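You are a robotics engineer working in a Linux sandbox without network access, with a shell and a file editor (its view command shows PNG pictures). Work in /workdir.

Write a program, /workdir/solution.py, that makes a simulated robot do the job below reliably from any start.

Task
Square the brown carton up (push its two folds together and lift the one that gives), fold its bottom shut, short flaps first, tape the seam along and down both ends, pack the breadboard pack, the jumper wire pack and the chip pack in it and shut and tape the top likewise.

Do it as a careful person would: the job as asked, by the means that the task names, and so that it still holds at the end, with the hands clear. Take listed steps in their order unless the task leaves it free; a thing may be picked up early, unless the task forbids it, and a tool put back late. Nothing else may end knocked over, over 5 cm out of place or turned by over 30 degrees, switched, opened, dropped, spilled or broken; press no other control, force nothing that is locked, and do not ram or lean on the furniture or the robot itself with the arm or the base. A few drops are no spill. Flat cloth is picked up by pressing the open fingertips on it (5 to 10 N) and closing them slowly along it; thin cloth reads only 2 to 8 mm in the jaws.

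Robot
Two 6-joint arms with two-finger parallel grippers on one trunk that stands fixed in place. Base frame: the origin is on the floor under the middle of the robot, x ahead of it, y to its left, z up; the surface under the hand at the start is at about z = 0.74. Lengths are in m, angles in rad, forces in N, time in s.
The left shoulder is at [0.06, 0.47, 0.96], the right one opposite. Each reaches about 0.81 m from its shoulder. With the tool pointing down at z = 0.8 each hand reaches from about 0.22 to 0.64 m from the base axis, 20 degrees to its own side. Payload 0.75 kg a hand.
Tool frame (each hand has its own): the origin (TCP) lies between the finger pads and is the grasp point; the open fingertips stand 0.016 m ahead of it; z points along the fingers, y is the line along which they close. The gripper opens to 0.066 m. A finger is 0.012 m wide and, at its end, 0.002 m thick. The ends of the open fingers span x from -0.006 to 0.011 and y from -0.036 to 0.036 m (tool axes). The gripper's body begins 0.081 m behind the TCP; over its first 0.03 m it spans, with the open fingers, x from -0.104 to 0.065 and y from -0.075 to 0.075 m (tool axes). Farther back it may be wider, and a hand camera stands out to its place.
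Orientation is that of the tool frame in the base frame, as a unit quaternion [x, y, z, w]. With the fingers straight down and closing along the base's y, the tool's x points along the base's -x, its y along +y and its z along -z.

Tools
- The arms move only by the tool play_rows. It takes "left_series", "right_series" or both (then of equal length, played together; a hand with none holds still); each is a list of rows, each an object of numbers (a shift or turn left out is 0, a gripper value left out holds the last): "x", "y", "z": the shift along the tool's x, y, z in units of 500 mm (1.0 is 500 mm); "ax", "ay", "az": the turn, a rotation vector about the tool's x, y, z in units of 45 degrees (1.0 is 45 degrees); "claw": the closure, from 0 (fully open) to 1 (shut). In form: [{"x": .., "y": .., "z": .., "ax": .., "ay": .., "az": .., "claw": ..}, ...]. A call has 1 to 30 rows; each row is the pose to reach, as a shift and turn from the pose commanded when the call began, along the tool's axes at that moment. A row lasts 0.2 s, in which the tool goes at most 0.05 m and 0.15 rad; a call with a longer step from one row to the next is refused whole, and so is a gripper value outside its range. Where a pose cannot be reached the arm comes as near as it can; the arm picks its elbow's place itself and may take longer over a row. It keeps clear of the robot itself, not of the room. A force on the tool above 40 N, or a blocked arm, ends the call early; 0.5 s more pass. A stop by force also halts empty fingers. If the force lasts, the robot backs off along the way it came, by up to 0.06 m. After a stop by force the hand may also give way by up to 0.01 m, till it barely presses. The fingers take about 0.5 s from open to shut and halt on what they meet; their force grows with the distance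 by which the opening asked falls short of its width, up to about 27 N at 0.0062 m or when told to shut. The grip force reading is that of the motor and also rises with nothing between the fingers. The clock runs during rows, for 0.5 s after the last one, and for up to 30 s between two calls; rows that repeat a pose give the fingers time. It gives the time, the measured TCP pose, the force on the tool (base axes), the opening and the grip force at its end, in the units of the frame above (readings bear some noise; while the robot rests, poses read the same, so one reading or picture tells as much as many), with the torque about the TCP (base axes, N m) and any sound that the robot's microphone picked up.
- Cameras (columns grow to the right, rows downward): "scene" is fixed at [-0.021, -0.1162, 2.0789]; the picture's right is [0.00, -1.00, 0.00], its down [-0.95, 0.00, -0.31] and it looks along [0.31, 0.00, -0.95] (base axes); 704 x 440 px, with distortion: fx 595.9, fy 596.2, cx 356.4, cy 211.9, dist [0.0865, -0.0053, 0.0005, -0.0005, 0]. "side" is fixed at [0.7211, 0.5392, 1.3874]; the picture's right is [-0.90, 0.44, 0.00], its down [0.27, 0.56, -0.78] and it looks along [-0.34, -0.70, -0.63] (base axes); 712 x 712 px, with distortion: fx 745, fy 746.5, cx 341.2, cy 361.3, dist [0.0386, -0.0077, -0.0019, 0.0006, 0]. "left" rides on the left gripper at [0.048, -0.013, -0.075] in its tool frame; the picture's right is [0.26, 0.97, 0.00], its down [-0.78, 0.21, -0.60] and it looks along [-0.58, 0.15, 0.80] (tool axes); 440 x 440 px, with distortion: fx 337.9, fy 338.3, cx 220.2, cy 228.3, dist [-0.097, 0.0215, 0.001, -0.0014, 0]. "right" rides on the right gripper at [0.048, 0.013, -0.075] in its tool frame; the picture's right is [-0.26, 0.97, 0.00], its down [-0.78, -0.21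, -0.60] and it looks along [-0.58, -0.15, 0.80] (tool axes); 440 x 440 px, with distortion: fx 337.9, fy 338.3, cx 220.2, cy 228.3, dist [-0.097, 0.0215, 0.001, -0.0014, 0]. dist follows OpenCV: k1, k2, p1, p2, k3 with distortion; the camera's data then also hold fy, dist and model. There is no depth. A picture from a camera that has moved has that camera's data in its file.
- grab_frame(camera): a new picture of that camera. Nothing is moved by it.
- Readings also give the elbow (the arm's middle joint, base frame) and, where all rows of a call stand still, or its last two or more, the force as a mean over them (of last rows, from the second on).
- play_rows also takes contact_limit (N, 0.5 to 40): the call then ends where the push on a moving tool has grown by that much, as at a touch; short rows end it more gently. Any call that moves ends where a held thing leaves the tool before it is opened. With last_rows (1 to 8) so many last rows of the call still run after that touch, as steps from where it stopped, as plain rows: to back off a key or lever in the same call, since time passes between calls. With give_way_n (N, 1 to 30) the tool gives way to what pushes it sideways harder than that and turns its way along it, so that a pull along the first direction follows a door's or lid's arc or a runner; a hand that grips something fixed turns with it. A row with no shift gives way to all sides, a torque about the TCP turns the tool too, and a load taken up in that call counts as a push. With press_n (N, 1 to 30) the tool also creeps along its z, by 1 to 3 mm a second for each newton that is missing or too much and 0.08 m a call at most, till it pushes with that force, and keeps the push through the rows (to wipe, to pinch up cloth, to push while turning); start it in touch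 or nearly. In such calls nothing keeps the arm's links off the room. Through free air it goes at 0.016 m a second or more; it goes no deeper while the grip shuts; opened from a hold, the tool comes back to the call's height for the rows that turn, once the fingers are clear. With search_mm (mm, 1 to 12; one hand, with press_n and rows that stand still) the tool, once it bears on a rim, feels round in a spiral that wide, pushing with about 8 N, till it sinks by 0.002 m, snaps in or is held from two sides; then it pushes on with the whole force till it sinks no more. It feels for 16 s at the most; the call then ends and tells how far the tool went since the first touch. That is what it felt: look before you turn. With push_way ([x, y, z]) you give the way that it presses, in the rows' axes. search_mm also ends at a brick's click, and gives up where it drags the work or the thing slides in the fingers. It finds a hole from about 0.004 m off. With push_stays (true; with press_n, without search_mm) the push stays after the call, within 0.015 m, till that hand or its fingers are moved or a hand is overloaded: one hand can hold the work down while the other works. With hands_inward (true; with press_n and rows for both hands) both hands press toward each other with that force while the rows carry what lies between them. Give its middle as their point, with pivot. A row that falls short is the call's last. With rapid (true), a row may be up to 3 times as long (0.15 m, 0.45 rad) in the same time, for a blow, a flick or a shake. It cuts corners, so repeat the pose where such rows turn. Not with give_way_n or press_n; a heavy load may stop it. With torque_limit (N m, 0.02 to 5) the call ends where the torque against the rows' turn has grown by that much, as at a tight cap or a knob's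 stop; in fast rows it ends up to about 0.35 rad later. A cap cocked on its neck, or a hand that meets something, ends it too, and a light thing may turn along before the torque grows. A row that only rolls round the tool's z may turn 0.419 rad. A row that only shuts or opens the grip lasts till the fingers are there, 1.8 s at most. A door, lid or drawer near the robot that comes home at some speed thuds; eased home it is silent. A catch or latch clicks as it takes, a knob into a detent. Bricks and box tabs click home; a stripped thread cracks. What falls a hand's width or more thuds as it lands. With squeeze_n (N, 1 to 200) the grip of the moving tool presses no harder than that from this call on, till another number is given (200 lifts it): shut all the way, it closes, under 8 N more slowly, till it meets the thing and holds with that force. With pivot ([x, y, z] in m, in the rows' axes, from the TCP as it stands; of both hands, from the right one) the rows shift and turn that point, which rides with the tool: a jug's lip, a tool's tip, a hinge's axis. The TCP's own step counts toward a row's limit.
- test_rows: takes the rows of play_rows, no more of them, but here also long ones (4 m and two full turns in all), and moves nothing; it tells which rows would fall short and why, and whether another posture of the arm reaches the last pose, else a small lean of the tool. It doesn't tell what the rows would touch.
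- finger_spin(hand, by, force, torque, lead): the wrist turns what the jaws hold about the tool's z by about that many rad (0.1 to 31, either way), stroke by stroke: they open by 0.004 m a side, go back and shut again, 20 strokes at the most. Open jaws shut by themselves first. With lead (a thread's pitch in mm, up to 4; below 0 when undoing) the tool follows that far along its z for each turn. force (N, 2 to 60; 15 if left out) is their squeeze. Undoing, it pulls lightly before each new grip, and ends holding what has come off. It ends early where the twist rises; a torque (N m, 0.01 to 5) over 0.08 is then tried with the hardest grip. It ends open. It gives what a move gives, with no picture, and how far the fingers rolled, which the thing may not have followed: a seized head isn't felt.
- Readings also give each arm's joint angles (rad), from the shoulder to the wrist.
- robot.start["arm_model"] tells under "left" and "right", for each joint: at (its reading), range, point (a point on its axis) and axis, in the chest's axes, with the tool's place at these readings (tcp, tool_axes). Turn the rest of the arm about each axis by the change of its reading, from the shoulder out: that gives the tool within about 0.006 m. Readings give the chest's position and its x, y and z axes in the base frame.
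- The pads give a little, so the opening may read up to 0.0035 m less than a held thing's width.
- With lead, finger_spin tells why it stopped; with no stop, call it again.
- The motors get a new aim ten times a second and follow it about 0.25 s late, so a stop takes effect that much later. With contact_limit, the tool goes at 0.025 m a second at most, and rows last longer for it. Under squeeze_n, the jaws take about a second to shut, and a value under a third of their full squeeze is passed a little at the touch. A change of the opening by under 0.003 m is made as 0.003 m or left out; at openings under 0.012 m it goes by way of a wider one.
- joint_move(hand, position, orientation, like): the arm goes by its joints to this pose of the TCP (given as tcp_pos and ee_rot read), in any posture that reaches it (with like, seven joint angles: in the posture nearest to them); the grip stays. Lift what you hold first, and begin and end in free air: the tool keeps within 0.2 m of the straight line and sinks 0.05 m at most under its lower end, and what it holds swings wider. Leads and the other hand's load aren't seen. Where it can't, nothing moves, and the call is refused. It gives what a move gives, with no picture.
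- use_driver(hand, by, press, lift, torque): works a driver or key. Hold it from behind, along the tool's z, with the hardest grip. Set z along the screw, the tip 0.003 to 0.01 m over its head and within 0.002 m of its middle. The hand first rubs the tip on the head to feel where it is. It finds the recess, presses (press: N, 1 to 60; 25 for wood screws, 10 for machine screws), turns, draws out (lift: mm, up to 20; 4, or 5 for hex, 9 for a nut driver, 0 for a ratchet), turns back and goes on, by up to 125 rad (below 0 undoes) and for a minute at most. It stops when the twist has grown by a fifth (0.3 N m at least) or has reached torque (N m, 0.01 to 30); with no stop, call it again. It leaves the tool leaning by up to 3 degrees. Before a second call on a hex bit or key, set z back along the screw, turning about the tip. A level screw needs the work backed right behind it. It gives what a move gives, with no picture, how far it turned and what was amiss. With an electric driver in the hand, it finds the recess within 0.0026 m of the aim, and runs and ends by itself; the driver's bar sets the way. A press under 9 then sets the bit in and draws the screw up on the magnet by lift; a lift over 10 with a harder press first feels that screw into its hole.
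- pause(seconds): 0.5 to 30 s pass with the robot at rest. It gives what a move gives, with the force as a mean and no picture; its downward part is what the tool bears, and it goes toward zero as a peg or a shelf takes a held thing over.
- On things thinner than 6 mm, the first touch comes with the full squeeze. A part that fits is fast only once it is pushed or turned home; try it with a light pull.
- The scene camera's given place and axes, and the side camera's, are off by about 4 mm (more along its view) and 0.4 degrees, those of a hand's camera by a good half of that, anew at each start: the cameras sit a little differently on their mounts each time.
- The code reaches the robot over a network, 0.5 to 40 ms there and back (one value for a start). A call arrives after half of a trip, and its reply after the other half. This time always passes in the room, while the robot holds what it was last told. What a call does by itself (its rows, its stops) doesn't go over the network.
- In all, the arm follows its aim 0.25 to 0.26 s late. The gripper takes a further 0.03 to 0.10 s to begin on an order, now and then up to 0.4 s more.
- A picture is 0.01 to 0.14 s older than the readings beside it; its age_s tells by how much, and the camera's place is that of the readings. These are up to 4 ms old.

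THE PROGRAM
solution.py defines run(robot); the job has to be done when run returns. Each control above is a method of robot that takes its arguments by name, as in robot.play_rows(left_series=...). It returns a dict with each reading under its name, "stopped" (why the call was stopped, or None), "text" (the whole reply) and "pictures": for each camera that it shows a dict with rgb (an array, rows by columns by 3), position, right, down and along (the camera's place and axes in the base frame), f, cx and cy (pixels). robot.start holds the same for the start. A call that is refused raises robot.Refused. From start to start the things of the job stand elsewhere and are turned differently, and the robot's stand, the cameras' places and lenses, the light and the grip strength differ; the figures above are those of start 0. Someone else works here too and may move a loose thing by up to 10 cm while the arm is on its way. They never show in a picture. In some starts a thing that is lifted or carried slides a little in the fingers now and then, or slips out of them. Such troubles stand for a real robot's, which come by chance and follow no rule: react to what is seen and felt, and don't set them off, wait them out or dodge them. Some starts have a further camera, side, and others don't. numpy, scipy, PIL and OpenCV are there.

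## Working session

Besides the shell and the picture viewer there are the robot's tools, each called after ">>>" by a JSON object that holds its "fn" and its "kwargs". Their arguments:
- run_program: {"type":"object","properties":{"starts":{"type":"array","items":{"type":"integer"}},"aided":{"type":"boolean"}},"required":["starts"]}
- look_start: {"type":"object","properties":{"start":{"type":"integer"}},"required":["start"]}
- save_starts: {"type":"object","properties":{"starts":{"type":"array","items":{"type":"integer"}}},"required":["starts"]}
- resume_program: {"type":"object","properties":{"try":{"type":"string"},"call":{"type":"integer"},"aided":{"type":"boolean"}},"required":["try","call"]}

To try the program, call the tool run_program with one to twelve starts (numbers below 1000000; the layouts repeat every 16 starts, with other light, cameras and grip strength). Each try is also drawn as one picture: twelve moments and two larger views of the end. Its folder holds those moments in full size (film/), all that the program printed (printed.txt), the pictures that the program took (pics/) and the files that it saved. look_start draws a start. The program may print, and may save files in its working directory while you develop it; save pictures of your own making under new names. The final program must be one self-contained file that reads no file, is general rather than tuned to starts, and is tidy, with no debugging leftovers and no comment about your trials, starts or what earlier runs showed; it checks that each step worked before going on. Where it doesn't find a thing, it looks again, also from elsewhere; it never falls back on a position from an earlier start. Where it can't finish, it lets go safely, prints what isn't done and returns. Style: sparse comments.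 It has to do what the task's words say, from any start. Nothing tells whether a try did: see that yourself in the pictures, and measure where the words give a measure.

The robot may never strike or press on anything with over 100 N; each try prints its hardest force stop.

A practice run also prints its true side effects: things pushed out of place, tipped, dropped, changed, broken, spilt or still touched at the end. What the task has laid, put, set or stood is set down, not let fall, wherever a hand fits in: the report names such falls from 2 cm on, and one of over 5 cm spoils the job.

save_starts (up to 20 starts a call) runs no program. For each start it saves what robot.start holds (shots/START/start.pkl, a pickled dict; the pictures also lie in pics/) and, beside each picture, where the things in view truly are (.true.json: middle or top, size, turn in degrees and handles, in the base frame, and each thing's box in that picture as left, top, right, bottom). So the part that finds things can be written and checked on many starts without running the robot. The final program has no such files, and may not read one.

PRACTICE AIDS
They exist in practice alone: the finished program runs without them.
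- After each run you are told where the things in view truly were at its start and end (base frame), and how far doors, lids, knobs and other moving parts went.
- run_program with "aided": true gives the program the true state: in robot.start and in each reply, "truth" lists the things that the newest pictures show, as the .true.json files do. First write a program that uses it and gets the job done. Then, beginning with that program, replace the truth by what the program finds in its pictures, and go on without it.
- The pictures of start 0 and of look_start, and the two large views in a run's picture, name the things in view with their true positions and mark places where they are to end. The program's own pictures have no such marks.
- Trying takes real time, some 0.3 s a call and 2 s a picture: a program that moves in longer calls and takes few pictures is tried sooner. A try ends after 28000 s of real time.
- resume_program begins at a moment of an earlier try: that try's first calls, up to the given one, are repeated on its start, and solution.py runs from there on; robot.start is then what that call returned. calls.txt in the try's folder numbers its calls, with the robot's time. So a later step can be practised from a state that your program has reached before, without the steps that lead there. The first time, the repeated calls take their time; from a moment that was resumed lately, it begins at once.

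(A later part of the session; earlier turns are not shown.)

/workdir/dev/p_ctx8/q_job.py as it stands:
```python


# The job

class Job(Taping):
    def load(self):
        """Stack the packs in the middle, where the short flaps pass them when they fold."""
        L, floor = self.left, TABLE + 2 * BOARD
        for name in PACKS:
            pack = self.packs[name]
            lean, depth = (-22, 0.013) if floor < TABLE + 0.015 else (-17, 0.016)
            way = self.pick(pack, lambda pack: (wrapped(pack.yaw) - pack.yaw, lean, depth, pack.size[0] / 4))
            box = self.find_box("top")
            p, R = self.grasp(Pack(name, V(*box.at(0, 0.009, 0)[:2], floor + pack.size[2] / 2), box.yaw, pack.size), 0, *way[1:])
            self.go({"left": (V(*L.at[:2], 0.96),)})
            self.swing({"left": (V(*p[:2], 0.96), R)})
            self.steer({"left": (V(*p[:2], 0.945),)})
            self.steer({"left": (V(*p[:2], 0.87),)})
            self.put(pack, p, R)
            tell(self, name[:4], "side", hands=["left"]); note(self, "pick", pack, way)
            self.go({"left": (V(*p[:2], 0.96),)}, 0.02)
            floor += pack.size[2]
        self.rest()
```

```bash
cd /workdir; cat p/e_packs.py p/o_tape.py
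```

```text
# Handling the packs

def hand_points():
    """Points of the open hand, in tool axes: fingers, crossbar, housing, camera stalk and wrist."""
    boxes = [((0.002, s * (0.0345 + 0.15 * d), 0.016 - d), (0.017 + 0.6 * d, 0.003 + 0.3 * d, 0))
             for s in (1, -1) for d in np.arange(0, 0.07, 0.01)]
    boxes += [((0, 0, -0.093), (0.06, 0.15, 0.03)), ((-0.07, 0, -0.12), (0.076, 0.05, 0.043)),
              ((0.048, 0, -0.08), (0.034, 0.045, 0.018)), ((0, 0, -0.16), (0.07, 0.07, 0.1))]
    return np.vstack([V(*middle) + np.array(list(product(np.linspace(-0.5, 0.5, 2 + 5 * (size[2] > 0)), repeat=3))) * size
                      for middle, size in boxes])


HAND_POINTS = hand_points()
CARRY_HEIGHT, HOVER, HANDY = 0.89, V(0.02, 0, -0.075), V(0.46, 0.12)


class Packing(Seeing):
    carried = None

    def reaches(self, h, points, R):
        a = self.arm[h]
        return all(a.margin(q) > 0.08 and q[2] > 0.58 and q[4] > 0.2 for q in (a.posture(p, R) for p in points))

    def drag(self, moves, force=6.0):
        """Press a fingertip on something and draw it along the table. moves: hand -> (from, to)."""

        def pose(h, p):
            home = SHOULDER[h] - p
            turn = Rz(math.degrees(math.atan2(-SIDE[h] * home[0], SIDE[h] * home[1])))
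            for R in (turn @ leaning(h, tilt) for tilt in range(10, 47, 6)):
                if self.reaches(h, [p - R @ self.arm[h].tip + UP * z for z in (0, 0.07)], R):
                    break
            return p, R

        for h in moves:
            self.arm[h].use(V(0.002, SIDE[h] * 0.0345, 0.016))
        self.swing({h: (start + UP * 0.07, pose(h, start)[1], 0) for h, (start, _) in moves.items()})
        self.steer({h: (start + UP * 0.006,) for h, (start, _) in moves.items()})
        for part in (0, 0.5, 1, 1):
            self.steer({h: pose(h, start + (end - start) * part) for h, (start, end) in moves.items()},
                       {h: -UP * force for h in moves}, step=0.012 if part else 0.004, by_force=False)
        for h in moves:
            self.arm[h].relax()
        self.go({h: [(self.arm[h].at + UP * 0.01,), (self.arm[h].at + UP * 0.07,)] for h in moves})
        self.rest(moves)

    def find_pack(self, name):
        pack = self.spot_pack(name, self.look("left"))
        if pack is None:
            self.go({"left": (V(*self.left.at[:2], max(self.left.at[2], 0.96)),)})
            self.rest()
            pack = self.search(name, partial(self.spot_pack, name), ["left"])
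        return pack

    @staticmethod
    def grasp(pack, turn, lean, depth=1.0, ahead=0.0):
        """The TCP's pose with the jaws across the pack and the hand leaning along it."""
        low, W = max(pack.ground + 0.003, pack.ground + pack.size[2] - depth), Rz(pack.yaw + turn)
        return V(*pack.middle[:2], low + 0.016 * cos(lean) + 0.009 * abs(sin(lean))) + W[:, 0] * ahead, W @ Ry(lean) @ DOWN

    def can_grasp(self, pack, way):
        p, R = self.grasp(pack, *way)
        x, y, z = (points := p + HAND_POINTS @ R.T).T
        floor = np.where(x < 0.195, PLATFORM + 0.01, np.where(y > 0.23, BENCH, pack.ground))
        return (self.reaches("left", [p, p - R[:, 2] * 0.08, V(*p[:2], CARRY_HEIGHT)], R) and (z > floor).all()
                and all(other.depth(points).max() < -0.003 for name, other in self.things.items() if name != pack.name))

    def pick(self, name, choose):
        """Take the pack in the way that choose(pack) gives. False if there is no such way."""
        L, pack = self.left, self.things[name]
        L.use(np.zeros(3))
        for _ in range(4):
            way = choose(pack)
            if way is None:
                return False
            p, R = self.grasp(pack, *way)
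            self.swing({"left": (p + R @ HOVER, R, 0)}, hold=1)
            before, pack = pack, self.find_pack(name)
            pack.yaw = before.yaw + wrapped(pack.yaw - before.yaw)
            self.things[name] = pack
            if np.linalg.norm(pack.middle - before.middle) < 0.012 and abs(pack.yaw - before.yaw) < 10 and np.linalg.norm(L.at - p) < 0.09:
                break
            self.go({"left": (V(*L.at[:2], max(L.at[2], CARRY_HEIGHT)),)})
        else:
            raise Trouble(f"the {name} is not where it was seen")
        p, R = self.grasp(pack, *way)
        self.steer({"left": (p + UP * (pack.size[2] + 0.004), R)})
        self.settle(["left"], 0.001)
        self.steer({"left": (p,)}, step=0.01)
        if L.pos[2] > p[2] + 0.005:
            raise Trouble(f"the fingers came down on the {name}")
        self.go({"left": (None, None, 1)}, hold=4)
        if abs(L.width - pack.size[1]) > 0.005:
            raise Trouble(f"the fingers missed the {name}")
        self.carried = pack, way
        self.go({"left": (V(*p[:2], CARRY_HEIGHT),)}, 0.02)
        self.check_pack()
        return True

    def holds_pack(self):
        return self.carried is not None and self.left.width > 0.01

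    def check_pack(self):
        if not self.holds_pack():
            raise Trouble(f"the {self.carried[0].name} has slipped out")

    def put(self, p, R):
        """Set the held pack down with the TCP at about p, and let go."""
        self.steer({"left": (p + UP * 0.012, R)})
        self.steer({"left": (p + UP * 0.004,)}, step=0.006)
        self.feel(["left"], far=0.012, force=3.0)
        self.left.relax()
        self.go({"left": (None, None, max(0.0, 1 - (self.carried[0].size[1] + 0.012) / 0.066))}, hold=2)
        self.carried = None

    def bench_spots(self):
        free = np.zeros(GRID.shape[:2], bool)
        for y in (0.38, 0.47, 0.56):
            self.peer("left", self.vantages("left", V(0.38, y, BENCH))[0])
            free |= self.look("left").plan("bench", BENCH)
        free = ndimage.uniform_filter(free.astype(float), (65, 41)) > 0.97
        spots = []
        for x, y in sorted(GRID[free & (GRID[..., 1] > 0.39)].tolist(), key=lambda p: p[1] + 2 * abs(p[0] - 0.375)):
            spot = V(x, y, BENCH)
            if all(abs(x - other[0]) > 0.13 or abs(y - other[1]) > 0.085 for other in spots) and 0.3 < x < 0.5:
                spots.append(spot)
        if len(spots) < len(PACKS):
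            raise Trouble("there is no room to set the packs aside")
        return spots

    def parking(self, pack, way):
        """The hand's pose that sets the pack, held in this way, on its spot on the bench; None if there is none."""
        parked = Pack(pack.name, self.spots[pack.name] + UP * pack.size[2] / 2, 0, pack.size)
        return next((self.grasp(parked, turn, *way[1:]) for turn in (0, 180) if self.can_grasp(parked, (turn, *way[1:]))), None)

    def way_aside(self, pack):
        turns = sorted((0, 180), key=lambda turn: abs(wrapped(pack.yaw + turn + 20, 360)))
        return next(((turn, lean) for lean in (0, -12, 12, -24, 24, -36, 36) for turn in turns
                     if self.can_grasp(pack, (turn, lean)) and self.parking(pack, (turn, lean))), None)

    def lay_aside(self):
        pose = self.parking(*self.carried)
        if pose is None:
            raise Trouble("there is no room to set the pack down")
        p, R = pose
        self.swing({"left": (V(*p[:2], CARRY_HEIGHT), R)})
        self.check_pack()
        self.put(p, R)
        self.go({"left": [(V(*p[:2], CARRY_HEIGHT),), (p + R @ HOVER + UP * 0.025,)]}, hold=1)

    def set_aside(self, name):
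        """Carry the pack to its spot on the bench or, if it can't be grasped, draw it to a better place."""
        if self.pick(name, self.way_aside):
            return self.lay_aside()
        pack = self.things[name]
        top = pack.middle + UP * pack.size[2] / 2
        goal = HANDY if pack.ground < BENCH - 0.01 else self.spots[name][:2]
        self.drag({"left": (top, top + np.r_[capped(goal - top[:2], 0.1), 0])})

    def stow(self, name, box, floor):
        """Lay the pack in the middle of the carton, where the short flaps pass it when they fold."""
        L = self.left
        lean, depth = (-22, 0.013) if floor < TABLE + 0.015 else (-17, 0.016)

        def choose(pack):
            way = (wrapped(pack.yaw) - pack.yaw, lean, depth, pack.size[0] / 4)
            return way if pack.ground > BENCH - 0.01 and self.can_grasp(pack, way) else None

        if not self.pick(name, choose):
            self.set_aside(name)
            self.things[name] = self.find_pack(name)
            return self.rest()
        pack, way = self.carried
        p, R = self.grasp(Pack(name, V(*box.at(0, 0.009, 0)[:2], floor + pack.size[2] / 2), box.yaw, pack.size), 0, *way[1:])
        self.go({"left": (V(*L.at[:2], 0.96),)})
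        self.swing({"left": (V(*p[:2], 0.96), R)})
        self.check_pack()
        self.unmoved(box)
        self.steer({"left": (V(*p[:2], 0.945),)})
        self.steer({"left": (V(*p[:2], 0.87),)})
        self.put(p, R)
        self.go({"left": (V(*p[:2], 0.96),)}, 0.02)
        self.rest()

    def packed(self, name, box):
        within = (np.abs((GRID - box.c[:2]) @ box.W[:2, :2]) < (SHORT / 2, LONG / 2)).all(-1)
        shows = lambda camera: (self.look(camera).plan(PACKS[name][0], box.c[2] - HIGH / 2) & within).sum() > 50
        seen = shows("scene")
        for q in self.vantages("left", box.c)[:not seen]:
            self.peer("left", q)
            seen = shows("left")
            self.rest()
        return seen


# Taping

GUN_GRIP, GUN_TOOL = V(-0.0843, -0.027, 0.026), Ry(-38) @ DOWN
ROLLER, ROLLER_RADIUS = GUN_TOOL.T @ (V(0.104, -0.0597, 0.029) - GUN_GRIP), 0.0125
GUN_WEIGHT, GUN_HIGH = UP * 4.5, (V(0.38, -0.42, 1.06), Rz(20) @ GUN_TOOL)
WALL = ENDS + ROLLER_RADIUS


class Taping(Folding):
    gun_home = None

    def take_gun(self):
        R = self.right
        for _ in range(4):
            pose = self.search("tape gun", self.spot_gun, ["right"])
            self.peer("right", self.vantages("right", V(*pose[:2], TABLE) - Rz(pose[2])[:, 0] * 0.04, (0.3, 0.26))[0])
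            pose, agree = fitted([self.look("right")], gun, pose, (0.005, 0.005, 3))
            if agree < 60:
                self.rest(["right"])
                continue
            self.gun_place = V(*pose[:2], TABLE) + Rz(pose[2]) @ GUN_GRIP, Rz(pose[2]) @ GUN_TOOL
            self.swing({"right": GUN_HIGH})
            self.swing({"right": (*self.over_gun(0.045), 0)}, bend=-1)
            again, agree = fitted([self.look(), self.look("right")], gun, pose, (0.01, 0.01, 3))
            if agree > 30 and np.linalg.norm(again[:2] - pose[:2]) < 0.006:
                self.steer({"right": self.over_gun(0.012)})
                self.steer({"right": self.over_gun(0)}, step=0.006)
                self.settle(["right"], 0.001)
                self.go({"right": (None, None, 1)}, hold=5)
                if 0.018 < R.width < 0.03:
                    self.gun_home = self.gun_home or self.gun_place
                    self.steer({"right": self.over_gun(0.045)}, brace={"right": GUN_WEIGHT})
                    self.swing({"right": GUN_HIGH})
                    R.use(ROLLER)
                    return
                self.go({"right": (None, None, 0)}, hold=3)
            self.go({"right": self.over_gun(0.045)})
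            self.rest(["right"])
        raise Trouble("the tape gun could not be taken")

    def over_gun(self, height):
        """The hand pitches up as far as needed to keep the wrist from going straight."""
        p, R = self.gun_place
        for pitch in np.arange(0, 1 + 400 * height):
            if self.right.posture(p + UP * height, R @ Ry(-pitch))[4] > 0.35:
                break
        return p + UP * height, R @ Ry(-pitch)

    def holds_gun(self):
        return self.gun_home is not None and self.right.width > 0.004

    def return_gun(self):
        self.gun_place = self.gun_home
        self.right.use(np.zeros(3))
        self.swing({"right": GUN_HIGH})
        self.swing({"right": self.over_gun(0.045)}, bend=-1)
        self.steer({"right": self.over_gun(0.015)}, brace={"right": GUN_WEIGHT})
        self.steer({"right": self.over_gun(0.001)}, brace={"right": GUN_WEIGHT}, step=0.008)
        self.gun_home = None
        self.go({"right": (None, None, 0)}, hold=3)
        self.go({"right": self.over_gun(0.045)})
        self.rest(["right"])

    def roller_room(self, box, u, z, lean, cant=0):
        """The gun upright over the seam, leaning back by `lean`; z counts from the shut flaps.
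        Gives the room that the joints have there, and the pose."""
        at, R = box.at(u, 0, z + 0.002), box.W @ Ry(cant) @ np.column_stack([-UP, -Y, -X]) @ Rz(lean) @ GUN_TOOL
        q = self.right.posture(at - R @ ROLLER, R)
        return -9 if q is None else min(self.right.margin(q), q[2] - 0.43, q[4] - 0.12, -q[5]), (at, R)

    def roller_pose(self, box, u, z, lean):
        """Where the arm has little room, the gun leans less or cants a little."""
        ways = [(lean - less, 0) for less in range(0, 13, 2)] if lean > 55 else [(lean, cant) for cant in (0, -2, 2, -4, 4, -6, 6)]
        return max((self.roller_room(box, u, z, *way) for way in ways), key=lambda found: min(found[0], 0.15))[1]

    def tape_place(self, end):
        """Where the carton has to stand for the right arm to get at both end walls."""

        def room(place):
            x, y, yaw = place
            return min(self.roller_room(Box(end, x, y, yaw), -WALL, -0.048, 10)[0],
                       self.roller_room(Box(end, x, y, yaw - 2), WALL, -0.052, 64)[0], 0.2)

        return Box(end, *max(product((0.34, 0.33), (-0.12, -0.13, -0.14, -0.15, -0.16), range(27, 41)), key=room))

    def roll(self, box, u, z, lean, ahead=0.0, down=0.0, step=0.008):
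        """Move the roller, pressing with these forces; gives how often the tape was heard to take."""
        before = self.heard.count("rip")
        self.steer({"right": self.roller_pose(box, u, z, lean)}, brace={"right": GUN_WEIGHT + box.u * ahead - UP * down}, step=step)
        if not self.holds_gun():
            raise Trouble("the tape gun has slipped out")
        return self.heard.count("rip") - before

    def stick(self, box, side, z, lean):
        """Press the roller against an end wall till the tape takes; gives the u that it took."""
        for depth in np.arange(0, 0.02, 0.003):
            if self.roll(box, side * (WALL - depth), z, lean, -side * 4) or -side * self.right.push @ box.u > 9:
                break
        return side * (WALL - depth)

    def hold_aside(self, box):
        """The left hand leaves the seam and holds the carton by the far flap."""
        L = self.left
        L.relax()
        self.go({"left": [(L.at + UP * 0.012,), (L.at + UP * 0.03 + box.u * 0.06,)]}, 0.012)
        L.use(V(0.011, 0, 0.016))
        spot = box.at(0.05, 0.05, 0.005)
        self.swing({"left": (spot + UP * 0.03, box.W @ Rz(-65) @ leaning("left", 45) @ Rz(90), 1)})
        self.steer({"left": (spot + UP * 0.006,)})
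        self.steer({"left": (spot,)}, {"left": -UP * 16}, by_force=False)

    def tape(self, box):
        """One strip: up the right end, along the seam and down the left end."""
        L = self.left
        self.take_gun()
        self.swing({"right": self.roller_pose(box, -WALL - 0.045, 0.05, 30)})
        self.roll(box, -WALL - 0.03, -0.049, 18, step=0.02)
        self.roll(box, -WALL - 0.008, -0.048, 11)
        u = self.stick(box, -1, -0.048, 10)
        self.roll(box, u, -0.029, 12, 4)
        self.roll(box, u, -0.01, 14, 4)
        self.roll(box, -WALL - 0.002, 0.022, 18, 0, -2)
        self.roll(box, 0.008 - ENDS, 0.022, 18, 0, -1)
        self.roll(box, 0.008 - ENDS, ROLLER_RADIUS, 16, 1, 6)
        self.roll(box, -0.045, ROLLER_RADIUS, 14, 1, 7)
        self.hold_aside(box)
        self.roll(box, 0.03, ROLLER_RADIUS, 16, 1, 7)
        self.roll(box, ENDS - 0.006, ROLLER_RADIUS, 24, 1, 7)
        self.roll(box, WALL - 0.004, 0.016, 50)
        self.roll(box, WALL + 0.004, -0.004, 70)
        self.roll(box, WALL + 0.004, -0.011, 70)
        u = self.stick(box, 1, -0.011, 70)
        self.roll(box, u, -0.032, 67, -4)
        self.roll(box, u, -0.052, 62, -4)
        self.roll(box, WALL + 0.014, -0.047, 60)
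        for z, lean in ((-0.02, 50), (0.02, 36), (0.07, 15)):
            self.roll(box, WALL + 0.028, z, lean, step=0.012)
        L.relax()
        self.go({"left": [(L.at + UP * 0.015,), (L.at + UP * 0.05 + box.u * 0.09 + box.v * 0.07,)]}, 0.015)
        self.return_gun()
        self.rest()

    def seal(self, box):
        """Shut the long flaps, unless tape holds them already, and lay a strip."""
        if box.tape > 0.3:
            self.hold_aside(box)
        else:
            goal = self.tape_place(box.end)
            self.fold_long(box, goal)
            box = self.examine(goal.c[:2], goal.yaw, [box.end], ["right"])
            if min(box.flaps[::2]) < 70:
                raise Trouble("the long flaps are not held shut")
        self.tape(box)
```

```bash
cd /workdir; cat p/m_job.py p/n_flaps.py
```

```text
# Squaring the carton up and turning it

ENDS = LONG / 2 + BOARD
FLAT_AT = V(0.34, -0.045, TABLE)
TURN_AT, LOAD_AT = V(0.37, -0.08), V(0.34, 0.01, 0)
FOLD_AT, NEAR_AT = V(0.355, -0.1, 35), V(0.38, -0.11, 30)
RIM = {"bottom": 0.912, "top": 0.8425}
FOLDS = ((0, 0, 0, 0), (0, 70, 0, 70), (90, 90, 90, 90), (35, 80, 35, 80), (35, 75, 0, 75), (0, 0, 0, 70), (0, 70, 0, 0))


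class Tube:
    """The carton lying on its front wall, whose middle is c."""
    end, flaps = "side", ()

    def __init__(self, x, y, yaw, shear=2.2):
        self.c, self.yaw, self.shear, self.W = V(x, y, TABLE), yaw, shear, Rz(yaw)

    def model(self):
        return lying(*self.c[:2], self.yaw, self.shear)


class Box:
    """The standing carton: the middle c of its upper rim, u along the seam and v across it.
    Flap angles go far, right, near, left."""

    def __init__(self, end, x, y, yaw, shear=90, *flaps):
        self.end, self.c, self.yaw, self.shear, self.flaps = end, V(x, y, RIM[end]), yaw, shear, flaps or (0,) * 4
        self.W = Rz(yaw)
        self.v, self.u = self.W[:, 0], self.W[:, 1]

    def at(self, u, v, z):
        return self.c + self.W @ V(v, u, z)

    def toward(self, other, part):
        x, y, _ = self.c + (other.c - self.c) * part
        return Box(self.end, x, y, self.yaw + (other.yaw - self.yaw) * part)

    def model(self):
        lower = (90 * (self.end == "top"),) * 4
        return {"card": carton(self.c - UP * HIGH / 2, self.W @ Ry(-90), self.shear, lower, self.flaps)}

    def tape_in(self, views):
        """The share of the strip that shows, along the seam and down both ends."""

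        def shows(view, spot, out):
            pixels = view.pixels(spot + np.outer((0, -0.045, 0.045), self.v))
            middle, *beside = ndimage.map_coordinates(view.tint[..., 1], pixels.T[::-1], order=1)
            return unit(view.p - spot) @ out > 0.3 and middle < min(-0.75, min(beside) - 0.2)

        pieces = [(self.at(u, 0, 0.002), UP) for u in np.linspace(-0.09, 0.09, 8)]
        pieces += [(self.at(side * ENDS, 0, z), side * self.u) for side in (-1, 1) for z in (-0.011, -0.028)]
        return np.mean([any(shows(view, *piece) for view in views) for piece in pieces])


class Turning(Packing):
    def examine(self, middle, yaw, ends, hands=HANDS):
        """The carton as it is. ends: which of its side, bottom and top may be up."""
        W = Rz(yaw)
        views = self.around(V(*middle, 0.88), W[:, 1], hands)
        seen = sightings(views, {"card": block(V(*middle, 0.84), W, 0.2)[None]}, 0.1)
        errors = lambda carton: misfit(views, seen, carton.model())
        guesses = [(partial(Box, end), V(*middle, yaw, 88, *flaps), V(0.02, 0.02, 8, 5, 12, 12, 12, 12))
                   for end in ends if end != "side" for flaps in FOLDS]
        guesses += [(Tube, V(*middle + W[:2, 1] * cos(shear) * SHORT / 2, yaw, shear), V(0.02, 0.02, 8, 15))
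                    for shear in (2, 30, 60, 84) if "side" in ends]
        fits = [kind(*solve(lambda x: errors(kind(*x)), start, doubt, (25, 12, 6, 3, 2, 1, 1))) for kind, start, doubt in guesses]
        if "top" in ends and "bottom" in ends:
            # Shut and upside down, it has the same outline as upright and open; the tape tells them apart.
            fits = [fit for fit in fits if fit.end == "bottom" and fit.tape_in(views) > 0.5] or [fit for fit in fits if fit.end == "top"]
        card, other = ([(k, "card", view.ideal(np.argwhere((view.mask("card") | view.mask("roll")) == wanted)[::97, ::-1]))
                        for k, view in enumerate(views)] for wanted in (True, False))

        def cost(fit):
            """Where the views don't tell, the flaps count as folded."""
            left_out, taken_in = misfit(views, card, fit.model()) > 3, misfit(views, other, fit.model()) < -3
            return np.minimum(np.abs(errors(fit)), 6).sum() + 6 * left_out.sum() + 3 * taken_in.sum() - 0.3 * sum(fit.flaps)

        carton = min(fits, key=cost); DBG(fits, cost, errors)
        if (np.abs(errors(carton)) < 3).sum() < 50 + 0.55 * len(errors(carton)):
            raise Trouble("the carton does not stand as it should")
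        carton.tape = 0 if carton.end == "side" else carton.tape_in(views)
        return carton

    def find_carton(self, ends):
        return self.examine(*self.search("carton", self.spot_card), ends)

    def place_flat(self):
        """Draw the flat carton to where both hands can work on it."""
        for _ in range(5):
            flat = Tube(*self.search("flat carton", self.spot_flat))
            if np.abs(flat.c - FLAT_AT).max() < 0.012 and abs(flat.yaw) < 3:
                return flat
            grips = {"left": V(0, 0.06, 0.0085), "right": V(0, -0.16, 0.012)}
            self.drag({h: (flat.c + flat.W @ grip, FLAT_AT + grip) for h, grip in grips.items()})
        raise Trouble("the flat carton does not slide")

    def pinch_folds(self, flat):
        L, R, O, W = self.left, self.right, flat.c, flat.W
        ey = W[:, 1]
        L.use(V(0, -0.002, 0.012))
        R.use(V(0, -0.033, 0.012))
        self.swing({"left": (O + 0.118 * ey + 0.07 * UP, W @ leaning("left", 34), 1),
                    "right": (O - 0.258 * ey + 0.07 * UP, W @ leaning("right", 33), 0)})
        self.unmoved(flat)
        self.steer({h: (a.at - 0.053 * UP,) for h, a in self.arm.items()})
        self.steer({h: () for h in HANDS})
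        floor = self.feel(HANDS)
        if any(place is None for place in floor.values()):
            raise Trouble("the fingertips did not find the table")
        self.floor = {h: floor[h][2] for h in HANDS}
        for h, rise in (("left", 0.0025), ("right", 0.008)):
            a = self.arm[h]
            a.at = V(*a.at[:2], floor[h][2] + rise)
        self.go({h: () for h in HANDS})
        for _ in range(2):
            self.steer({h: () for h in HANDS})
        for _ in range(5):
            self.steer({"left": (L.at - ey * 0.0038,), "right": (R.at + ey * 0.0034,)})
        for _ in range(15):
            if R.push @ ey > 7:
                break
            force = ey * max(R.push @ ey + 2.5, 1)
            self.steer({"left": (), "right": (R.at + ey * 0.001,)}, {"right": force}, {"left": -force})

    def pop(self, W):
        """Push the folds together and lift the right one till the carton gives."""
        L, R = self.left, self.right
        ey = W[:, 1]
        span, force = np.linalg.norm(R.pos - L.pos), 12.5
        L.at = V(*L.pos[:2], L.at[2])
        for _ in range(25):
            way = unit(L.at - R.pos)
            high = R.at[2] > self.floor["right"] + 0.069
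            force += high
            rise = 0.007 * np.cross(W[:, 0], way) * (R.push @ way > 9 and not high)
            self.steer({"left": (), "right": (R.at + rise,)}, {"right": way * force}, {"left": -ey * max(R.push @ ey, 0)})
            if span - np.linalg.norm(R.pos - L.pos) > 0.008 or force > 19:
                break
        R.relax()

    def square(self):
        flat = self.place_flat()
        L, R, W = self.left, self.right, flat.W
        ey = W[:, 1]
        self.pinch_folds(flat)
        hinge = V(*R.pos[:2], self.floor["right"] + 0.005) + ey * SHORT
        arc = lambda angle: hinge + SHORT * (UP * sin(angle) - ey * cos(angle))
        self.pop(W)
        for angle in (40, 50, 60, 70, 80, 88, 94):
            self.steer({"left": (), "right": (arc(angle), W @ leaning("right", min(33, 60 - 0.55 * angle)))},
                       brace={"right": unit(L.at - arc(angle)) * 5, "left": -ey * 4}, step=0.008)
        down = {"right": -UP * 12}
        R.rebase()
        self.steer({"right": (None, W @ leaning("right", -1))}, down, step=0.008, by_force=False)
        R.use(V(0, 0.033, 0.014))
        self.steer({"right": (None, W @ leaning("right", -9))}, down, step=0.008, by_force=False)
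        L.relax()
        self.go({"left": (L.at + ey * 0.02 + UP * 0.01,)}, 0.01)
        self.go({"left": [(L.at + ey * 0.05 + UP * 0.05,), (L.at + ey * 0.12 + UP * 0.2,)]})
        top = R.at
        hinge = hinge + top - arc(94)
        for angle in (104, 114, 124, 133):
            self.steer({"right": (arc(angle),)}, {"right": -UP * min(12, 40 - angle / 4)}, step=0.008, by_force=False)
        R.relax()
        self.go({"right": [(arc(angle) + UP * (133 - angle) / 2500,) for angle in range(123, 82, -10)]}, 0.012)
        self.go({"right": (R.at + UP * 0.08,)})
        self.rest()

    def clasp_pose(self, h, W, roll, tilt):
        inward = -SIDE[h] * Y
        z = inward * cos(tilt) - UP * sin(tilt)
        return W @ Ry(roll) @ frame(z, np.cross(z, -(UP * cos(tilt) + inward * sin(tilt))))

    def clasp(self, carton, c, roll, tilt):
        """Take the carton between the fingertips of both hands, by its end walls."""
        W, u = carton.W, carton.W[:, 1]
        for a in self.arm.values():
            a.use(V(0, 0, 0.014))
        self.swing({h: (c + SIDE[h] * u * (ENDS + 0.06) + UP * 0.12, self.clasp_pose(h, W, roll, tilt), 0.25) for h in HANDS})
        self.unmoved(carton)
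        self.steer({h: (c + SIDE[h] * u * (ENDS + 0.03),) for h in HANDS}, step=0.03)
        self.steer({h: (c + SIDE[h] * u * (ENDS + 0.012),) for h in HANDS})
        self.steer({h: (c + SIDE[h] * u * ENDS,) for h in HANDS}, step=0.006)
        for force in (3, 5, 7):
            self.carry([(c, W, roll, tilt)], 0.006, force)

    def carry(self, way, step=0.02, force=7.0):
        """way: the poses of the point between the hands. The hands are aimed at the walls where they are."""
        L, R = self.left, self.right
        u, onward = unit(L.at - R.at), way[-1][1][:, 1]
        wide = (L.pos - R.pos) @ u / 2 - ENDS
        if wide < -0.006:
            raise Trouble("the carton is not between the hands")
        shift = np.clip((L.lead + R.lead + 0.7 * (L.at - L.pos + R.at - R.pos)) @ u / 2, -0.015, 0.015)
        for h, a in self.arm.items():
            a.lead, a.yields = a.lead - u * (a.lead @ u), False
            a.at, keep = a.at + u * ((a.pos - a.at) @ u), a.at
            a.trim()
            a.at, a.press = keep, -SIDE[h] * onward * force
            a.lead = rv(np.cross(u, onward)) @ (a.lead + u * (shift + SIDE[h] * wide))
        self.go({h: [(c + SIDE[h] * W[:, 1] * ENDS, self.clasp_pose(h, W, roll, tilt)) for c, W, roll, tilt in way] for h in HANDS}, step)

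    def unclasp(self):
        u = unit(self.left.at - self.right.at)
        for a in self.arm.values():
            a.relax()
        self.go({h: (a.at + SIDE[h] * u * 0.012,) for h, a in self.arm.items()}, 0.004)
        self.go({h: [(a.at + SIDE[h] * u * 0.025,), (a.at + SIDE[h] * u * 0.03 + UP * 0.12, rv(np.cross(UP, u) * -0.4 * SIDE[h]) @ a.R)] for h, a in self.arm.items()})
        self.rest()

    def stand(self, tube):
        """Take up the lying tube and stand it on its top flaps."""
        W, level, aside = tube.W, np.eye(3), 0.028
        grip = tube.c + W @ V(-aside, -(SHORT / 2 + aside) / tan(tube.shear), BOARD + SHORT / 2 + aside)
        high, down = V(*TURN_AT, 0.935), V(*TURN_AT, RIM["bottom"] - HIGH / 2 + aside)
        self.clasp(tube, grip, 90, 0)
        self.carry([(grip + UP * 0.03, W, 90, 0)])
        self.carry([(high, level, 90, 0)])
        for roll in range(105, 181, 15):
            self.carry([(high, level, roll, (90 - roll) / 7.5)], 0.012)
        self.carry([(down + UP * 0.01, level, 180, -12)], 0.01)
        self.carry([(down - UP * 0.002, level, 180, -12)], 0.005)
        self.unclasp()

    def slide(self, box, goal):
        """Shift and turn the standing carton on the table."""
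        self.clasp(box, box.at(0, 0, -0.035), 0, 58)
        for step in (box.toward(goal, part) for part in (0.25, 0.5, 0.75, 1)):
            self.carry([(step.at(0, 0, -0.034), step.W, 0, 58)], 0.012)
        self.unclasp()

    def flip(self, box):
        """Turn the carton over onto its taped bottom."""
        level, below = np.eye(3), 0.034
        grip, high = box.at(0, 0, -below), V(*TURN_AT, 0.915)
        down = V(*TURN_AT, RIM["top"] - HIGH + below)
        self.clasp(box, grip, 195, -15)
        self.carry([(grip + UP * 0.02, box.W, 195, -15)])
        self.carry([(high, level, 195, -15)])
        for roll in range(180, 14, -15):
            self.carry([(high, level, roll, (105 - roll) / 6)], 0.012)
        self.carry([(V(*TURN_AT, 0.84), level, 15, 20)], 0.012)
        self.carry([(down + UP * 0.01, level, 15, 30)], 0.01)
        self.carry([(down - UP * 0.002, level, 15, 32)], 0.005)
        self.unclasp()


# Folding the flaps

class Folding(Turning):
    def fold_short(self, box):
        """Crease both short flaps far in, so that they stay down."""
        at = lambda h, r, angle: box.at(SIDE[h] * (LONG / 2 - r * sin(angle)), 0, r * cos(angle) - 0.005)
        for a in self.arm.values():
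            a.use(V(0, 0, 0.012))
        self.swing({h: (at(h, 0.06, -35) + UP * 0.08, box.W @ leaning(h, 25), 1) for h in HANDS})
        self.unmoved(box)
        self.steer({h: (at(h, 0.06, -25),) for h in HANDS})
        self.steer({h: (at(h, 0.055, -10),) for h in HANDS})
        for angle in range(10, 141, 20):
            k = np.clip((angle - 50) / 70, 0, 1)
            self.steer({h: (at(h, 0.052 - 0.017 * k, angle - 4), box.W @ leaning(h, 25 - 5 * k)) for h in HANDS}, step=0.01)
        self.go({h: (a.at + UP * 0.12 + SIDE[h] * box.u * 0.02, box.W @ leaning(h, 25)) for h, a in self.arm.items()})
        self.rest()

    @staticmethod
    def flap_grip(h, box, angle, back=0.0, out=0.0):
        """The right hand's pose at the right end of the far long flap, or the left's at the left end of the near one."""
        u, v = -SIDE[h] * box.u, -SIDE[h] * box.v
        along, normal = UP * cos(angle) - v * sin(angle), v * cos(angle) + UP * sin(angle)
        tilt = 75 if h == "left" else 60
        R = frame(u * sin(tilt) - along * cos(tilt), -SIDE[h] * normal)
        return box.c + v * (SHORT + BOARD) / 2 - u * 0.077 + along * 0.051 + normal * out - R[:, 2] * back, R

    def pinch_flap(self, h, box, angle):
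        self.arm[h].use(np.zeros(3))
        self.swing({h: (*self.flap_grip(h, box, angle, 0.07), 0)}, bend=-SIDE[h])
        if h == "right":
            self.unmoved(box)
        self.steer({h: self.flap_grip(h, box, angle)})
        self.steer({h: (None, None, 1)}, hold=4)
        if not 0.001 < self.arm[h].width < 0.006:
            raise Trouble("the flap is not in the fingers")

    def draw(self, found, box, angle):
        """The right hand takes the far long flap and draws the carton to `box`."""
        self.pinch_flap("right", found, found.flaps[0])
        way = [found.toward(box, part) for part in (0.25, 0.5, 0.75, 1)]
        self.go({"right": [(p + UP * 0.002, R) for p, R in (self.flap_grip("right", step, angle) for step in way)]}, 0.01)
        self.steer({"right": self.flap_grip("right", box, angle)})

    def pass_short(self, box):
        """The left hand keeps the short flaps down till the far long flap has come over them."""
        L, u, W = self.left, box.u, box.W
        L.use(V(0, -0.0345, 0.015))
        self.swing({"left": (box.at(0.073, 0, 0.13), W @ leaning("left", 32), 0)})
        self.steer({"left": [(box.at(0.003, 0, 0.076),), (box.at(-0.047, 0.015, 0.061),)], "right": ()})
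        self.steer({"left": [(box.at(-0.047, 0.015, -0.003), W @ leaning("left", 25)), (box.at(-0.047, -0.004, -0.005),)]}, step=0.008)
        for angle in (20, 40):
            self.steer({"right": self.flap_grip("right", box, angle)}, step=0.012)
        self.go({"left": [(L.at + UP * 0.06 + u * 0.01, W @ leaning("left", 32)), (L.at + UP * 0.13 + u * 0.1,)]}, 0.015)

    def fold_long(self, found, goal):
        """The right hand folds the far long flap and the left the near one.
        The carton is drawn to `goal`, where the left hand goes on holding both."""
        L, box, begun = self.left, Box(found.end, *FOLD_AT), found.flaps[0] > 20
        self.draw(found, box, found.flaps[0] * begun)
        if not begun:
            self.pass_short(box)
        self.steer({"right": [self.flap_grip("right", box, angle) for angle in (54, 70)]}, step=0.012)
        box = Box(box.end, *NEAR_AT)
        self.steer({"right": self.flap_grip("right", box, 70)}, step=0.01)
        self.steer({"right": ()})
        self.pinch_flap("left", box, found.flaps[2])
        for angle in (max(25, found.flaps[2]), 50, 72):
            self.steer({"left": self.flap_grip("left", box, angle)}, step=0.012)
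        self.go({"left": self.flap_grip("left", box, 42)}, 0.02)
        self.go({"left": (None, None, 0.5)}, hold=3)
        self.go({"left": self.flap_grip("left", box, 42, 0.08)}, 0.02)
        box = goal
        self.steer({"right": self.flap_grip("right", box, 70)}, step=0.01)
        self.steer({"right": ()})
        near = lambda angle: box.at(0.04, 0.037 * sin(angle) - SHORT / 2 - BOARD * cos(angle), 0.001 + 0.037 * cos(angle) + BOARD * sin(angle))
        L.use(V(0.011, -0.0335, 0.016))
        self.swing({"left": (near(34) + UP * 0.06, box.W @ leaning("left", 42) @ Rz(90), 0)})
        self.steer({"left": (near(34) + UP * 0.01,)})
        for angle in (50, 72):
            self.steer({"left": (near(angle),)}, brace={"left": -UP * (angle - 40) / 3}, step=0.008)
        self.go({"right": (*self.flap_grip("right", box, 70, 0, 0.004), 0.7)}, hold=3)
        self.go({"right": self.flap_grip("right", box, 70, 0.08, 0.006)}, 0.015)
        self.steer({"left": (near(90),)}, {"left": -UP * 16}, step=0.008, by_force=False)
        self.settle(["left"], 0.003, {"left": -UP * 22})
        self.rest(["right"])
```

```bash
cd /workdir; cat p/q_job.py p/z_dev.py dev/x5.py; for s in 16 17 18 19; do wc -l runs/064_start$s/dev.txt; done
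```

```text
# The job

class Job(Taping):
    def retreat(self):
        """Draw both hands back from the work, and lay down what they still carry."""
        loaded = {"right": self.holds_gun(), "left": self.holds_pack()}
        for h in loaded:
            a = self.arm[h]
            a.relax()
            a.R = a.axes
            with suppress(Trouble):
                if not loaded[h] and 0.001 < a.width < 0.06:
                    self.go({h: (None, None, max(0.0, 0.6 - a.width / 0.066))}, hold=3)
                self.go({h: (a.at + 0.045 * (UP if a.R[2, 2] < -0.77 else -a.R[:, 2]),)}, 0.012)
                while a.at[2] < 1.0:
                    self.go({h: (a.at + UP * 0.05,)}, 0.02)
        for h in loaded:
            a = self.arm[h]
            a.use(np.zeros(3))
            self.travel(h, a.posture(*(GUN_HIGH if h == "right" and loaded[h] else (REST[h], DOWN))))
        if loaded["left"]:
            self.lay_aside()
        if loaded["right"]:
            self.return_gun()
        self.carried = None
        self.rest()

    def attempt(self, act, *arguments):
        try:
            return act(*arguments)
        except (Trouble, self.robot.Refused) as trouble:
            print(f"Trying again: {trouble}.")
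            self.retreat()

    def until(self, act, done, ends, failure, tries=4):
        """Act on the carton till a look at it shows that done. ends: which way up it may be afterwards."""
        for _ in range(tries):
            self.attempt(act, self.carton)
            self.carton = self.attempt(self.find_carton, ends) or self.find_carton(ends)
            if done(self.carton):
                return
        raise Trouble(failure)

    def prepare(self):
        for h in HANDS:
            self.travel(h, posture(h, REST[h], DOWN))
        self.calibrate()

    def clear_table(self):
        """Set the packs aside on the bench, as the carton needs the table."""
        self.spots = dict(zip(reversed(PACKS), self.bench_spots()))
        self.rest()
        self.things = {name: self.search(name, partial(self.spot_pack, name), ["left"]) for name in PACKS}
        for _ in range(14):
            waiting = [pack for pack in self.things.values() if pack.ground < BENCH - 0.01]
            if not waiting:
                return self.rest()
            name = min(waiting, key=lambda pack: (self.way_aside(pack) is None, np.linalg.norm(pack.middle - SHOULDER["left"]))).name
            self.attempt(self.set_aside, name)
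            self.things[name] = self.find_pack(name)
        raise Trouble("the packs could not be set aside")

    def square_up(self):
        self.carton = None
        self.until(lambda tube: self.square(), lambda tube: tube.shear > 65, ["side"], "the carton does not open", 5)

    def stand_up(self):
        self.until(self.stand, lambda carton: carton.end == "bottom", ["side", "bottom"], "the carton does not stand up")

    def fold(self):
        self.until(self.fold_short, lambda box: min(box.flaps[1::2]) > 50, [self.carton.end], "the short flaps do not stay down")

    def close(self):
        self.until(self.seal, lambda box: box.tape == 1, [self.carton.end], "the tape does not cover the seam and both ends")
        if self.gun_home:
            self.take_gun()
            self.return_gun()

    def shift(self, x, y, yaw):
        end = self.carton.end
        there = lambda box: abs(box.c[1] - y) < 0.02 and abs(box.yaw - yaw) < 7
        if not there(self.carton):
            self.until(lambda box: self.slide(box, Box(end, x, y, yaw)), there, [end], "the carton does not slide")

    def turn_over(self):
        def flip(box):
            self.shift(*TURN_AT, 0)
            self.flip(self.carton)

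        self.until(flip, lambda box: box.end == "top", ["top", "bottom"], "the carton does not turn over")

    def load(self):
        self.shift(*LOAD_AT)
        floor = TABLE + 2 * BOARD
        self.things["carton"] = Pack("carton", self.carton.c, self.carton.yaw, V(SHORT + 0.01, LONG + 0.01, 2 * HIGH))
        for name in PACKS:
            self.until(lambda box: self.stow(name, box, floor), lambda box: self.packed(name, box), ["top"], f"the {name} is not in the carton", 6)
            floor += self.things.pop(name).size[2]


STEPS = (("find the carton", Job.prepare), ("clear the table", Job.clear_table), ("square the carton up", Job.square_up),
         ("stand it bottom up", Job.stand_up), ("fold the short bottom flaps", Job.fold), ("shut and tape the bottom", Job.close),
         ("turn it over", Job.turn_over), ("pack the three packs", Job.load), ("fold the short top flaps", Job.fold),
         ("shut and tape the top", Job.close))


def run(robot):
    job = Job(robot)
    for k, (_, step) in enumerate(STEPS):
        try:
            step(job)
        except Exception as trouble:
            with suppress(Trouble, robot.Refused):
                job.retreat()
            print(f"Stopped: {trouble}. Not done: {', '.join(what for what, _ in STEPS[k:])}.")
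            return
    print("The carton is packed, shut and taped at both ends.")
import pickle as _pk, base64 as _b64, zlib as _z
np.set_printoptions(precision=4, suppress=True, linewidth=150)
LOG = []; MARKS = {}
def ff(v, k=1): return ','.join(f'{x*k:.0f}' for x in v)
class Done(Exception): pass
class Spy:
    def __init__(s, robot, n=0): s.r = robot; s.start = robot.start; s.Refused = robot.Refused; s.n = n; s.truth = robot.start.get('truth', []); s.job = None; s.last = robot.start
    def __getattr__(s, name):
        def call(**kw):
            r = getattr(s.r, name)(**kw); s.n += 1
            if 'truth' in r: s.truth = r['truth']
            if name == 'grab_frame': LOG.append(('pic', s.n, kw['camera'], {k: v for k, v in s.last.items() if k not in ('pictures', 'text')}, r['pictures'][kw['camera']], r.get('truth')))
            elif name != 'test_rows':
                s.last = r
                LOG.append(('move', {h: s.job.arm[h].cmd for h in HANDS}, {k: v for k, v in r.items() if k != 'pictures'}, s.n, {h: (a.at, a.R, a.tip) for h, a in s.job.arm.items()}))
                s.job.take(r); s.job.heard = s.job.heard[:len(s.job.heard) - len(r.get('heard') or '')]; mark(s.job, str(s.n))
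                if r.get('heard'): print(r['heard'].replace('rip', '~').replace(', ', ''), end='')
                if r['stopped']: print(f'STOP@{s.n}', r['stopped'][:70])
                for l in r.get('text', '').split('\n'):
                    if l and not l.startswith(('time_s', 'left_', 'right_', 'left joints', 'right joints', 'heard:', 'chest', 'stops so', 'stopped')): print(f'NOTE@{s.n}', l[:140])
            return r
        return call
def truth(J, cam=None):
    if cam: J.robot.grab_frame(camera=cam if cam != 'side' or 'side' in J.robot.start['pictures'] else 'scene')
    return {t['name'].replace('brown carton ', ''): t for t in J.robot.truth}
def tell(J, tag='', cam=None, hands=(), gun=False):
    T = truth(J, cam); s = f'<{tag}@{J.robot.n}> '
    for n, t in sorted(T.items()):
        k = ''.join(w[0] for w in n.split())
        if 'now' in t and (k == 'lw' or (k[-1] == 'f' and abs(t['now']) > 1.9) or (k == 'rw' and 'left wall' not in T)): s += f"{k}={t['now']:.0f} "
    for n in ('brown carton', 'red tape gun')[:1 + gun]:
        if n in T: s += f"| {ff(T[n]['centre'], 1000)} y{T[n].get('yaw'):.0f} t{T[n].get('tilt')} "
    for h in hands: a = J.arm[h]; s += f'| {h[0].upper()} {ff(a.pos, 1000)} e {ff(a.pos - a.at, 1000)} P {ff(a.push)} '
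    print(s); return T
def gtell(J, box, u, z, lean):
    T = truth(J); g = T.get('red tape gun'); R = J.right; s = f'<{u*1e3:.0f},{z*1e3:.0f},{lean}@{J.robot.n}>'; b = T.get('brown carton')
    if g and g['centre'][2] > 0.78:
        from scipy.optimize import least_squares
        c = V(*g['centre']); hd = V(*g['handles'][0]) - c; R0 = R.axes @ GUN_TOOL.T; y = math.radians(g['yaw'])
        def res(x):
            G = rv(x) @ R0
            return np.r_[(G @ V(-0.0935, -0.0175, 0) - hd) / 0.0005, (math.degrees(math.acos(np.clip(G[2, 2], -1, 1))) - g['tilt']) / 0.4, (G[1, 0] * math.cos(y) - G[0, 0] * math.sin(y)) / 0.01, x / 0.2]
        G = rv(least_squares(res, np.zeros(3)).x) @ R0
        s += ' ro ' + ff(box.W.T @ (c + G @ V(0.141, -0.05, 0) - box.at(0, 0, 0.002)), 1e3) + ' sl ' + ff(np.degrees(rlog(R0.T @ G)))
    s += f' e {ff(box.W.T @ (R.pos - R.at), 1e3)} P {ff(box.W.T @ R.push)}'
    if b and truebox(T) is not None: t = truebox(T); s += f' | {ff(box.W.T @ (t[:3] - box.c), 1e3)} {t[3]:.0f}'
    print(s)
def truebox(T):
    t = T.get('brown carton')
    if not t or t['centre'][2] < 0.77: return None
    yaw = wrapped(t['yaw'] + 90); up = t['centre'][2] < 0.83
    sh = T.get('left wall', T.get('right wall', {'now': 88}))['now']
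    return np.r_[V(*t['centre']) + Rz(yaw) @ V(0.072 * (-1 if up else 1), -0.07 * cos(sh), 0) + UP * HIGH / 2, yaw]
OUT = []; _print = print
def print(*a, end='\n'):
    OUT.append(' '.join(map(str, a)) + end)
    if 'Mock' in globals() and not (str(a[0])[:1] == '<' and ',' in str(a[0])[:8] or str(a[0])[:1] == '~'): _print(*a, end=end)
def after(name, f):
    old = getattr(Job, name)
    def new(J, *a, **k):
        r = old(J, *a, **k); f(J, r, *a); return r
    setattr(Job, name, new)
def _exam(J, b, *a):
    T = truth(J); t = T.get('brown carton'); tb = truebox(T) if b.end != 'side' else t and V(*t['centre'], t['yaw'] + 90)
    print(f'[{b.end}]', ff(b.c[:2], 1e3), f'y{b.yaw:.0f} s{b.shear:.0f}', ff(getattr(b, 'flaps', ())), f'T{b.tape:.2f}', 'err', tb is not None and ff((V(*b.c[:2], b.yaw) - tb[[0, 1, 3]]) * (1e3, 1e3, 1)), end=' '); tell(J)
def _pick(J, r, name, *a):
    t = truth(J).get(name); L = J.left; p = J.things[name]
    print(f'<pick@{J.robot.n}>', name[:4], ff(p.middle, 1e3), int(p.yaw), r and ff(J.carried[1][:2]), r and t and (ff(L.axes.T @ (V(*t['centre']) - L.tcp), 1e3), t['tilt']))
after('examine', _exam); after('pick', _pick); after('pop', lambda J, *a: tell(J, 'pop', hands=HANDS))
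after('roll', lambda J, r, *a: gtell(J, *a[:4])); after('drag', lambda J, r, m: print('drag', len(m), J.robot.n))
after('calibrate', lambda J, r: print('cal', *[ff(np.degrees(a.offsets)) for a in J.arm.values()]))
_retreat = Job.retreat
def retreat(J):
    import sys, traceback; e = sys.exc_info()[1]
    print(f'!!@{J.robot.n}', e, e and [(f.name, f.lineno) for f in traceback.extract_tb(e.__traceback__)[1:] if f.name not in ('new', 'go', 'steer', 'play')]); _retreat(J)
Job.retreat = retreat
STAGES = [(n, (lambda J, f=f: getattr(J, f.__name__)())) for n, (_, f) in zip('cal park square stand short close flip load short2 close2'.split(), STEPS)]
import io as _io
class _P(_pk.Pickler):
    def persistent_id(s, o): return o.__name__ if isinstance(o, type) and globals().get(o.__name__) is o and o.__module__ == Done.__module__ else None
class _U(_pk.Unpickler):
    def persistent_load(s, n): return globals()[n]
def mark(J, name):
    f = _io.BytesIO(); _P(f).dump({k: v for k, v in J.__dict__.items() if k not in ('robot',)} | {'reply': {k: v for k, v in getattr(J, 'reply', {}).items() if k != 'pictures'}})
    MARKS[name] = (J.robot.n, f.getvalue())
def devrun(robot, stages):
    spy = Spy(robot, RESUME[1] if RESUME else 0)
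    if RESUME:
        J = Job.__new__(Job); J.__dict__.update(_U(_io.BytesIO(_z.decompress(_b64.b64decode(RESUME[2])))).load()); J.robot = spy
        names = [s[0] for s in stages]; stages = stages[names.index(RESUME[0]):]
    else: J = Job(spy)
    spy.job = J
    try:
        for name, f in stages:
            print('==', name, spy.n); mark(J, name); f(J)
        mark(J, 'end')
    except Done: print('gave up')
    except Exception as e:
        import traceback; print('EXC', repr(e)[:200], [(f.name, f.lineno) for f in traceback.extract_tb(e.__traceback__)[1:]], 'call', spy.n)
    finally:
        open('dev.txt', 'w').write(''.join(OUT)); 'Mock' in globals() or _print(*[l[:150] for l in ''.join(OUT).splitlines() if '!!' in l or 'EXC' in l or 'NOTE' in l][:8], sep='\n')
        _pk.dump(LOG, open('log.pkl', 'wb')); _pk.dump(MARKS, open('marks.pkl', 'wb'))
def DBG(fits, cost, errors):
    f = sorted(fits, key=cost); print('   ', *[f"{ff(x.flaps) or int(x.shear)}:{cost(x):.0f}" for x in f[:4]], f'n{len(errors(f[0]))} {(np.abs(errors(f[0])) < 3).mean():.2f}')
UNTIL='close2'
def run(robot): devrun(robot,STAGES[:[n for n,f in STAGES].index(UNTIL)+1])
34 runs/064_start16/dev.txt
85 runs/064_start17/dev.txt
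149 runs/064_start18/dev.txt
180 runs/064_start19/dev.txt
```

```bash
cd /workdir; cat runs/064_start16/dev.txt; echo; cat runs/064_start16/printed.txt | tail -30; ls runs/064_start16
```

```text
== cal 0
cal 0,-0,0,-0,1,2 0,-0,0,-1,-1,-0
== park 45
<pick@61> jump 420,76,753 90 180,0 ('-0,-1,3', 1)
<pick@77> brea 597,120,750 141 180,-24 ('9,-1,12', 2)
<pick@84> chip 519,-50,752 68 False False
drag 1 92
<pick@102> chip 480,43,752 70 180,-12 ('1,-1,7', 1)
== square 111
drag 2 120
<pop@149> lw=26 | 341,-50,742 y-89 t0 | L 342,50,748 e 2,-1,1 P -1,-9,1 | R 346,-277,809 e 0,0,0 P -0,10,-0 
    84:1370 84:1370 57:4544 49:5158 n740 0.96
[side] 343,-85 y1 s84  T0.00 err 2,-0,0 <@173> lw=84 | 341,-85,742 y-89 t0 
== stand 173
    1,0,2,2:1677 1,82,3,1:1936 1,-1,6,92:2074 1,76,4,92:2241 n718 0.96
[bottom] 342,-79 y1 s91 1,0,2,2 T0.00 err 1,0,-0 <@200> lw=89 | 269,-79,861 y-89 t90 
== short 200
    1,68,-2,76:1484 1,2,-2,77:1713 1,68,-2,-0:1893 1,2,-2,-0:2122 n749 0.95
[bottom] 339,-74 y1 s93 1,68,-2,76 T0.00 err 2,2,0 <@219> lbf=66 lw=88 rbf=67 | 265,-74,861 y-89 t90 
== close 219
    90,90,90,90:548 36,80,35,80:654 36,76,0,75:901 -2,70,0,70:1430 n415 1.00
[bottom] 346,-119 y33 s94 90,90,90,90 T0.00 err 1,1,-0 <@258> bbf=90 btf=4 fbf=90 ftf=-2 lbf=90 lw=88 rbf=90 | 283,-157,861 y-57 t90 
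thudSTOP@274 stopped in row 6 (right hand): the held thing left the tool; the comma
Trying again: a move was stopped: stopped in row 6 (right hand): the held thing left the tool; the commanded pose is now the measured one.
!!@274 a move was stopped: stopped in row 6 (right hand): the held thing left the tool; the commanded pose is now the measured one [('seal', 1469), ('tape', 1431), ('take_gun', 1349), ('swing', 370)]
    34,84,58,82:1413 89,90,105,90:1511 34,83,7,78:1838 0,81,6,-14:2374 n686 0.97
[bottom] 344,-119 y33 s95 34,84,58,82 T0.00 err 2,1,-0 <@288> bbf=53 fbf=53 lbf=88 lw=88 rbf=88 | 281,-157,861 y-57 t90 
Trying again: the flap is not in the fingers.
!!@300 the flap is not in the fingers [('seal', 1465), ('fold_long', 1295), ('pinch_flap', 1264)]
    46,85,52,80:1473 84,90,113,90:1675 37,77,-6,75:1966 -34,77,-0,70:2665 n647 0.98
[bottom] 391,-158 y33 s92 46,85,52,80 T0.00 err 2,-0,-0 <@316> bbf=45 fbf=47 lbf=88 lw=87 rbf=88 | 327,-194,861 y-57 t90 
    90,90,90,90:722 37,80,36,80:827 37,75,-3,75:902 3,70,-5,70:1341 n527 1.00
[bottom] 338,-124 y35 s90 90,90,90,90 T0.00 err 1,1,0 <@352> bbf=90 btf=6 fbf=90 ftf=-4 lbf=90 lw=92 rbf=90 | 279,-168,861 y-55 t90 
EXC IndexError('list index out of range') [('<lambda>', 1665), ('close', 1545), ('until', 1509), ('attempt', 1501), ('seal', 1469), ('tape', 1431), ('take_gun', 1332)] call 353

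!!@274 a move was stopped: stopped in row 6 (right hand): the held thing left the tool; the commanded pose is now the measured one [('seal', 1469), ('
!!@300 the flap is not in the fingers [('seal', 1465), ('fold_long', 1295), ('pinch_flap', 1264)]
EXC IndexError('list index out of range') [('<lambda>', 1665), ('close', 1545), ('until', 1509), ('attempt', 1501), ('seal', 1469), ('tape', 1431), ('
calls.txt
dev.txt
film
film.png
log.pkl
marks.pkl
pics
printed.txt
solution.py
```

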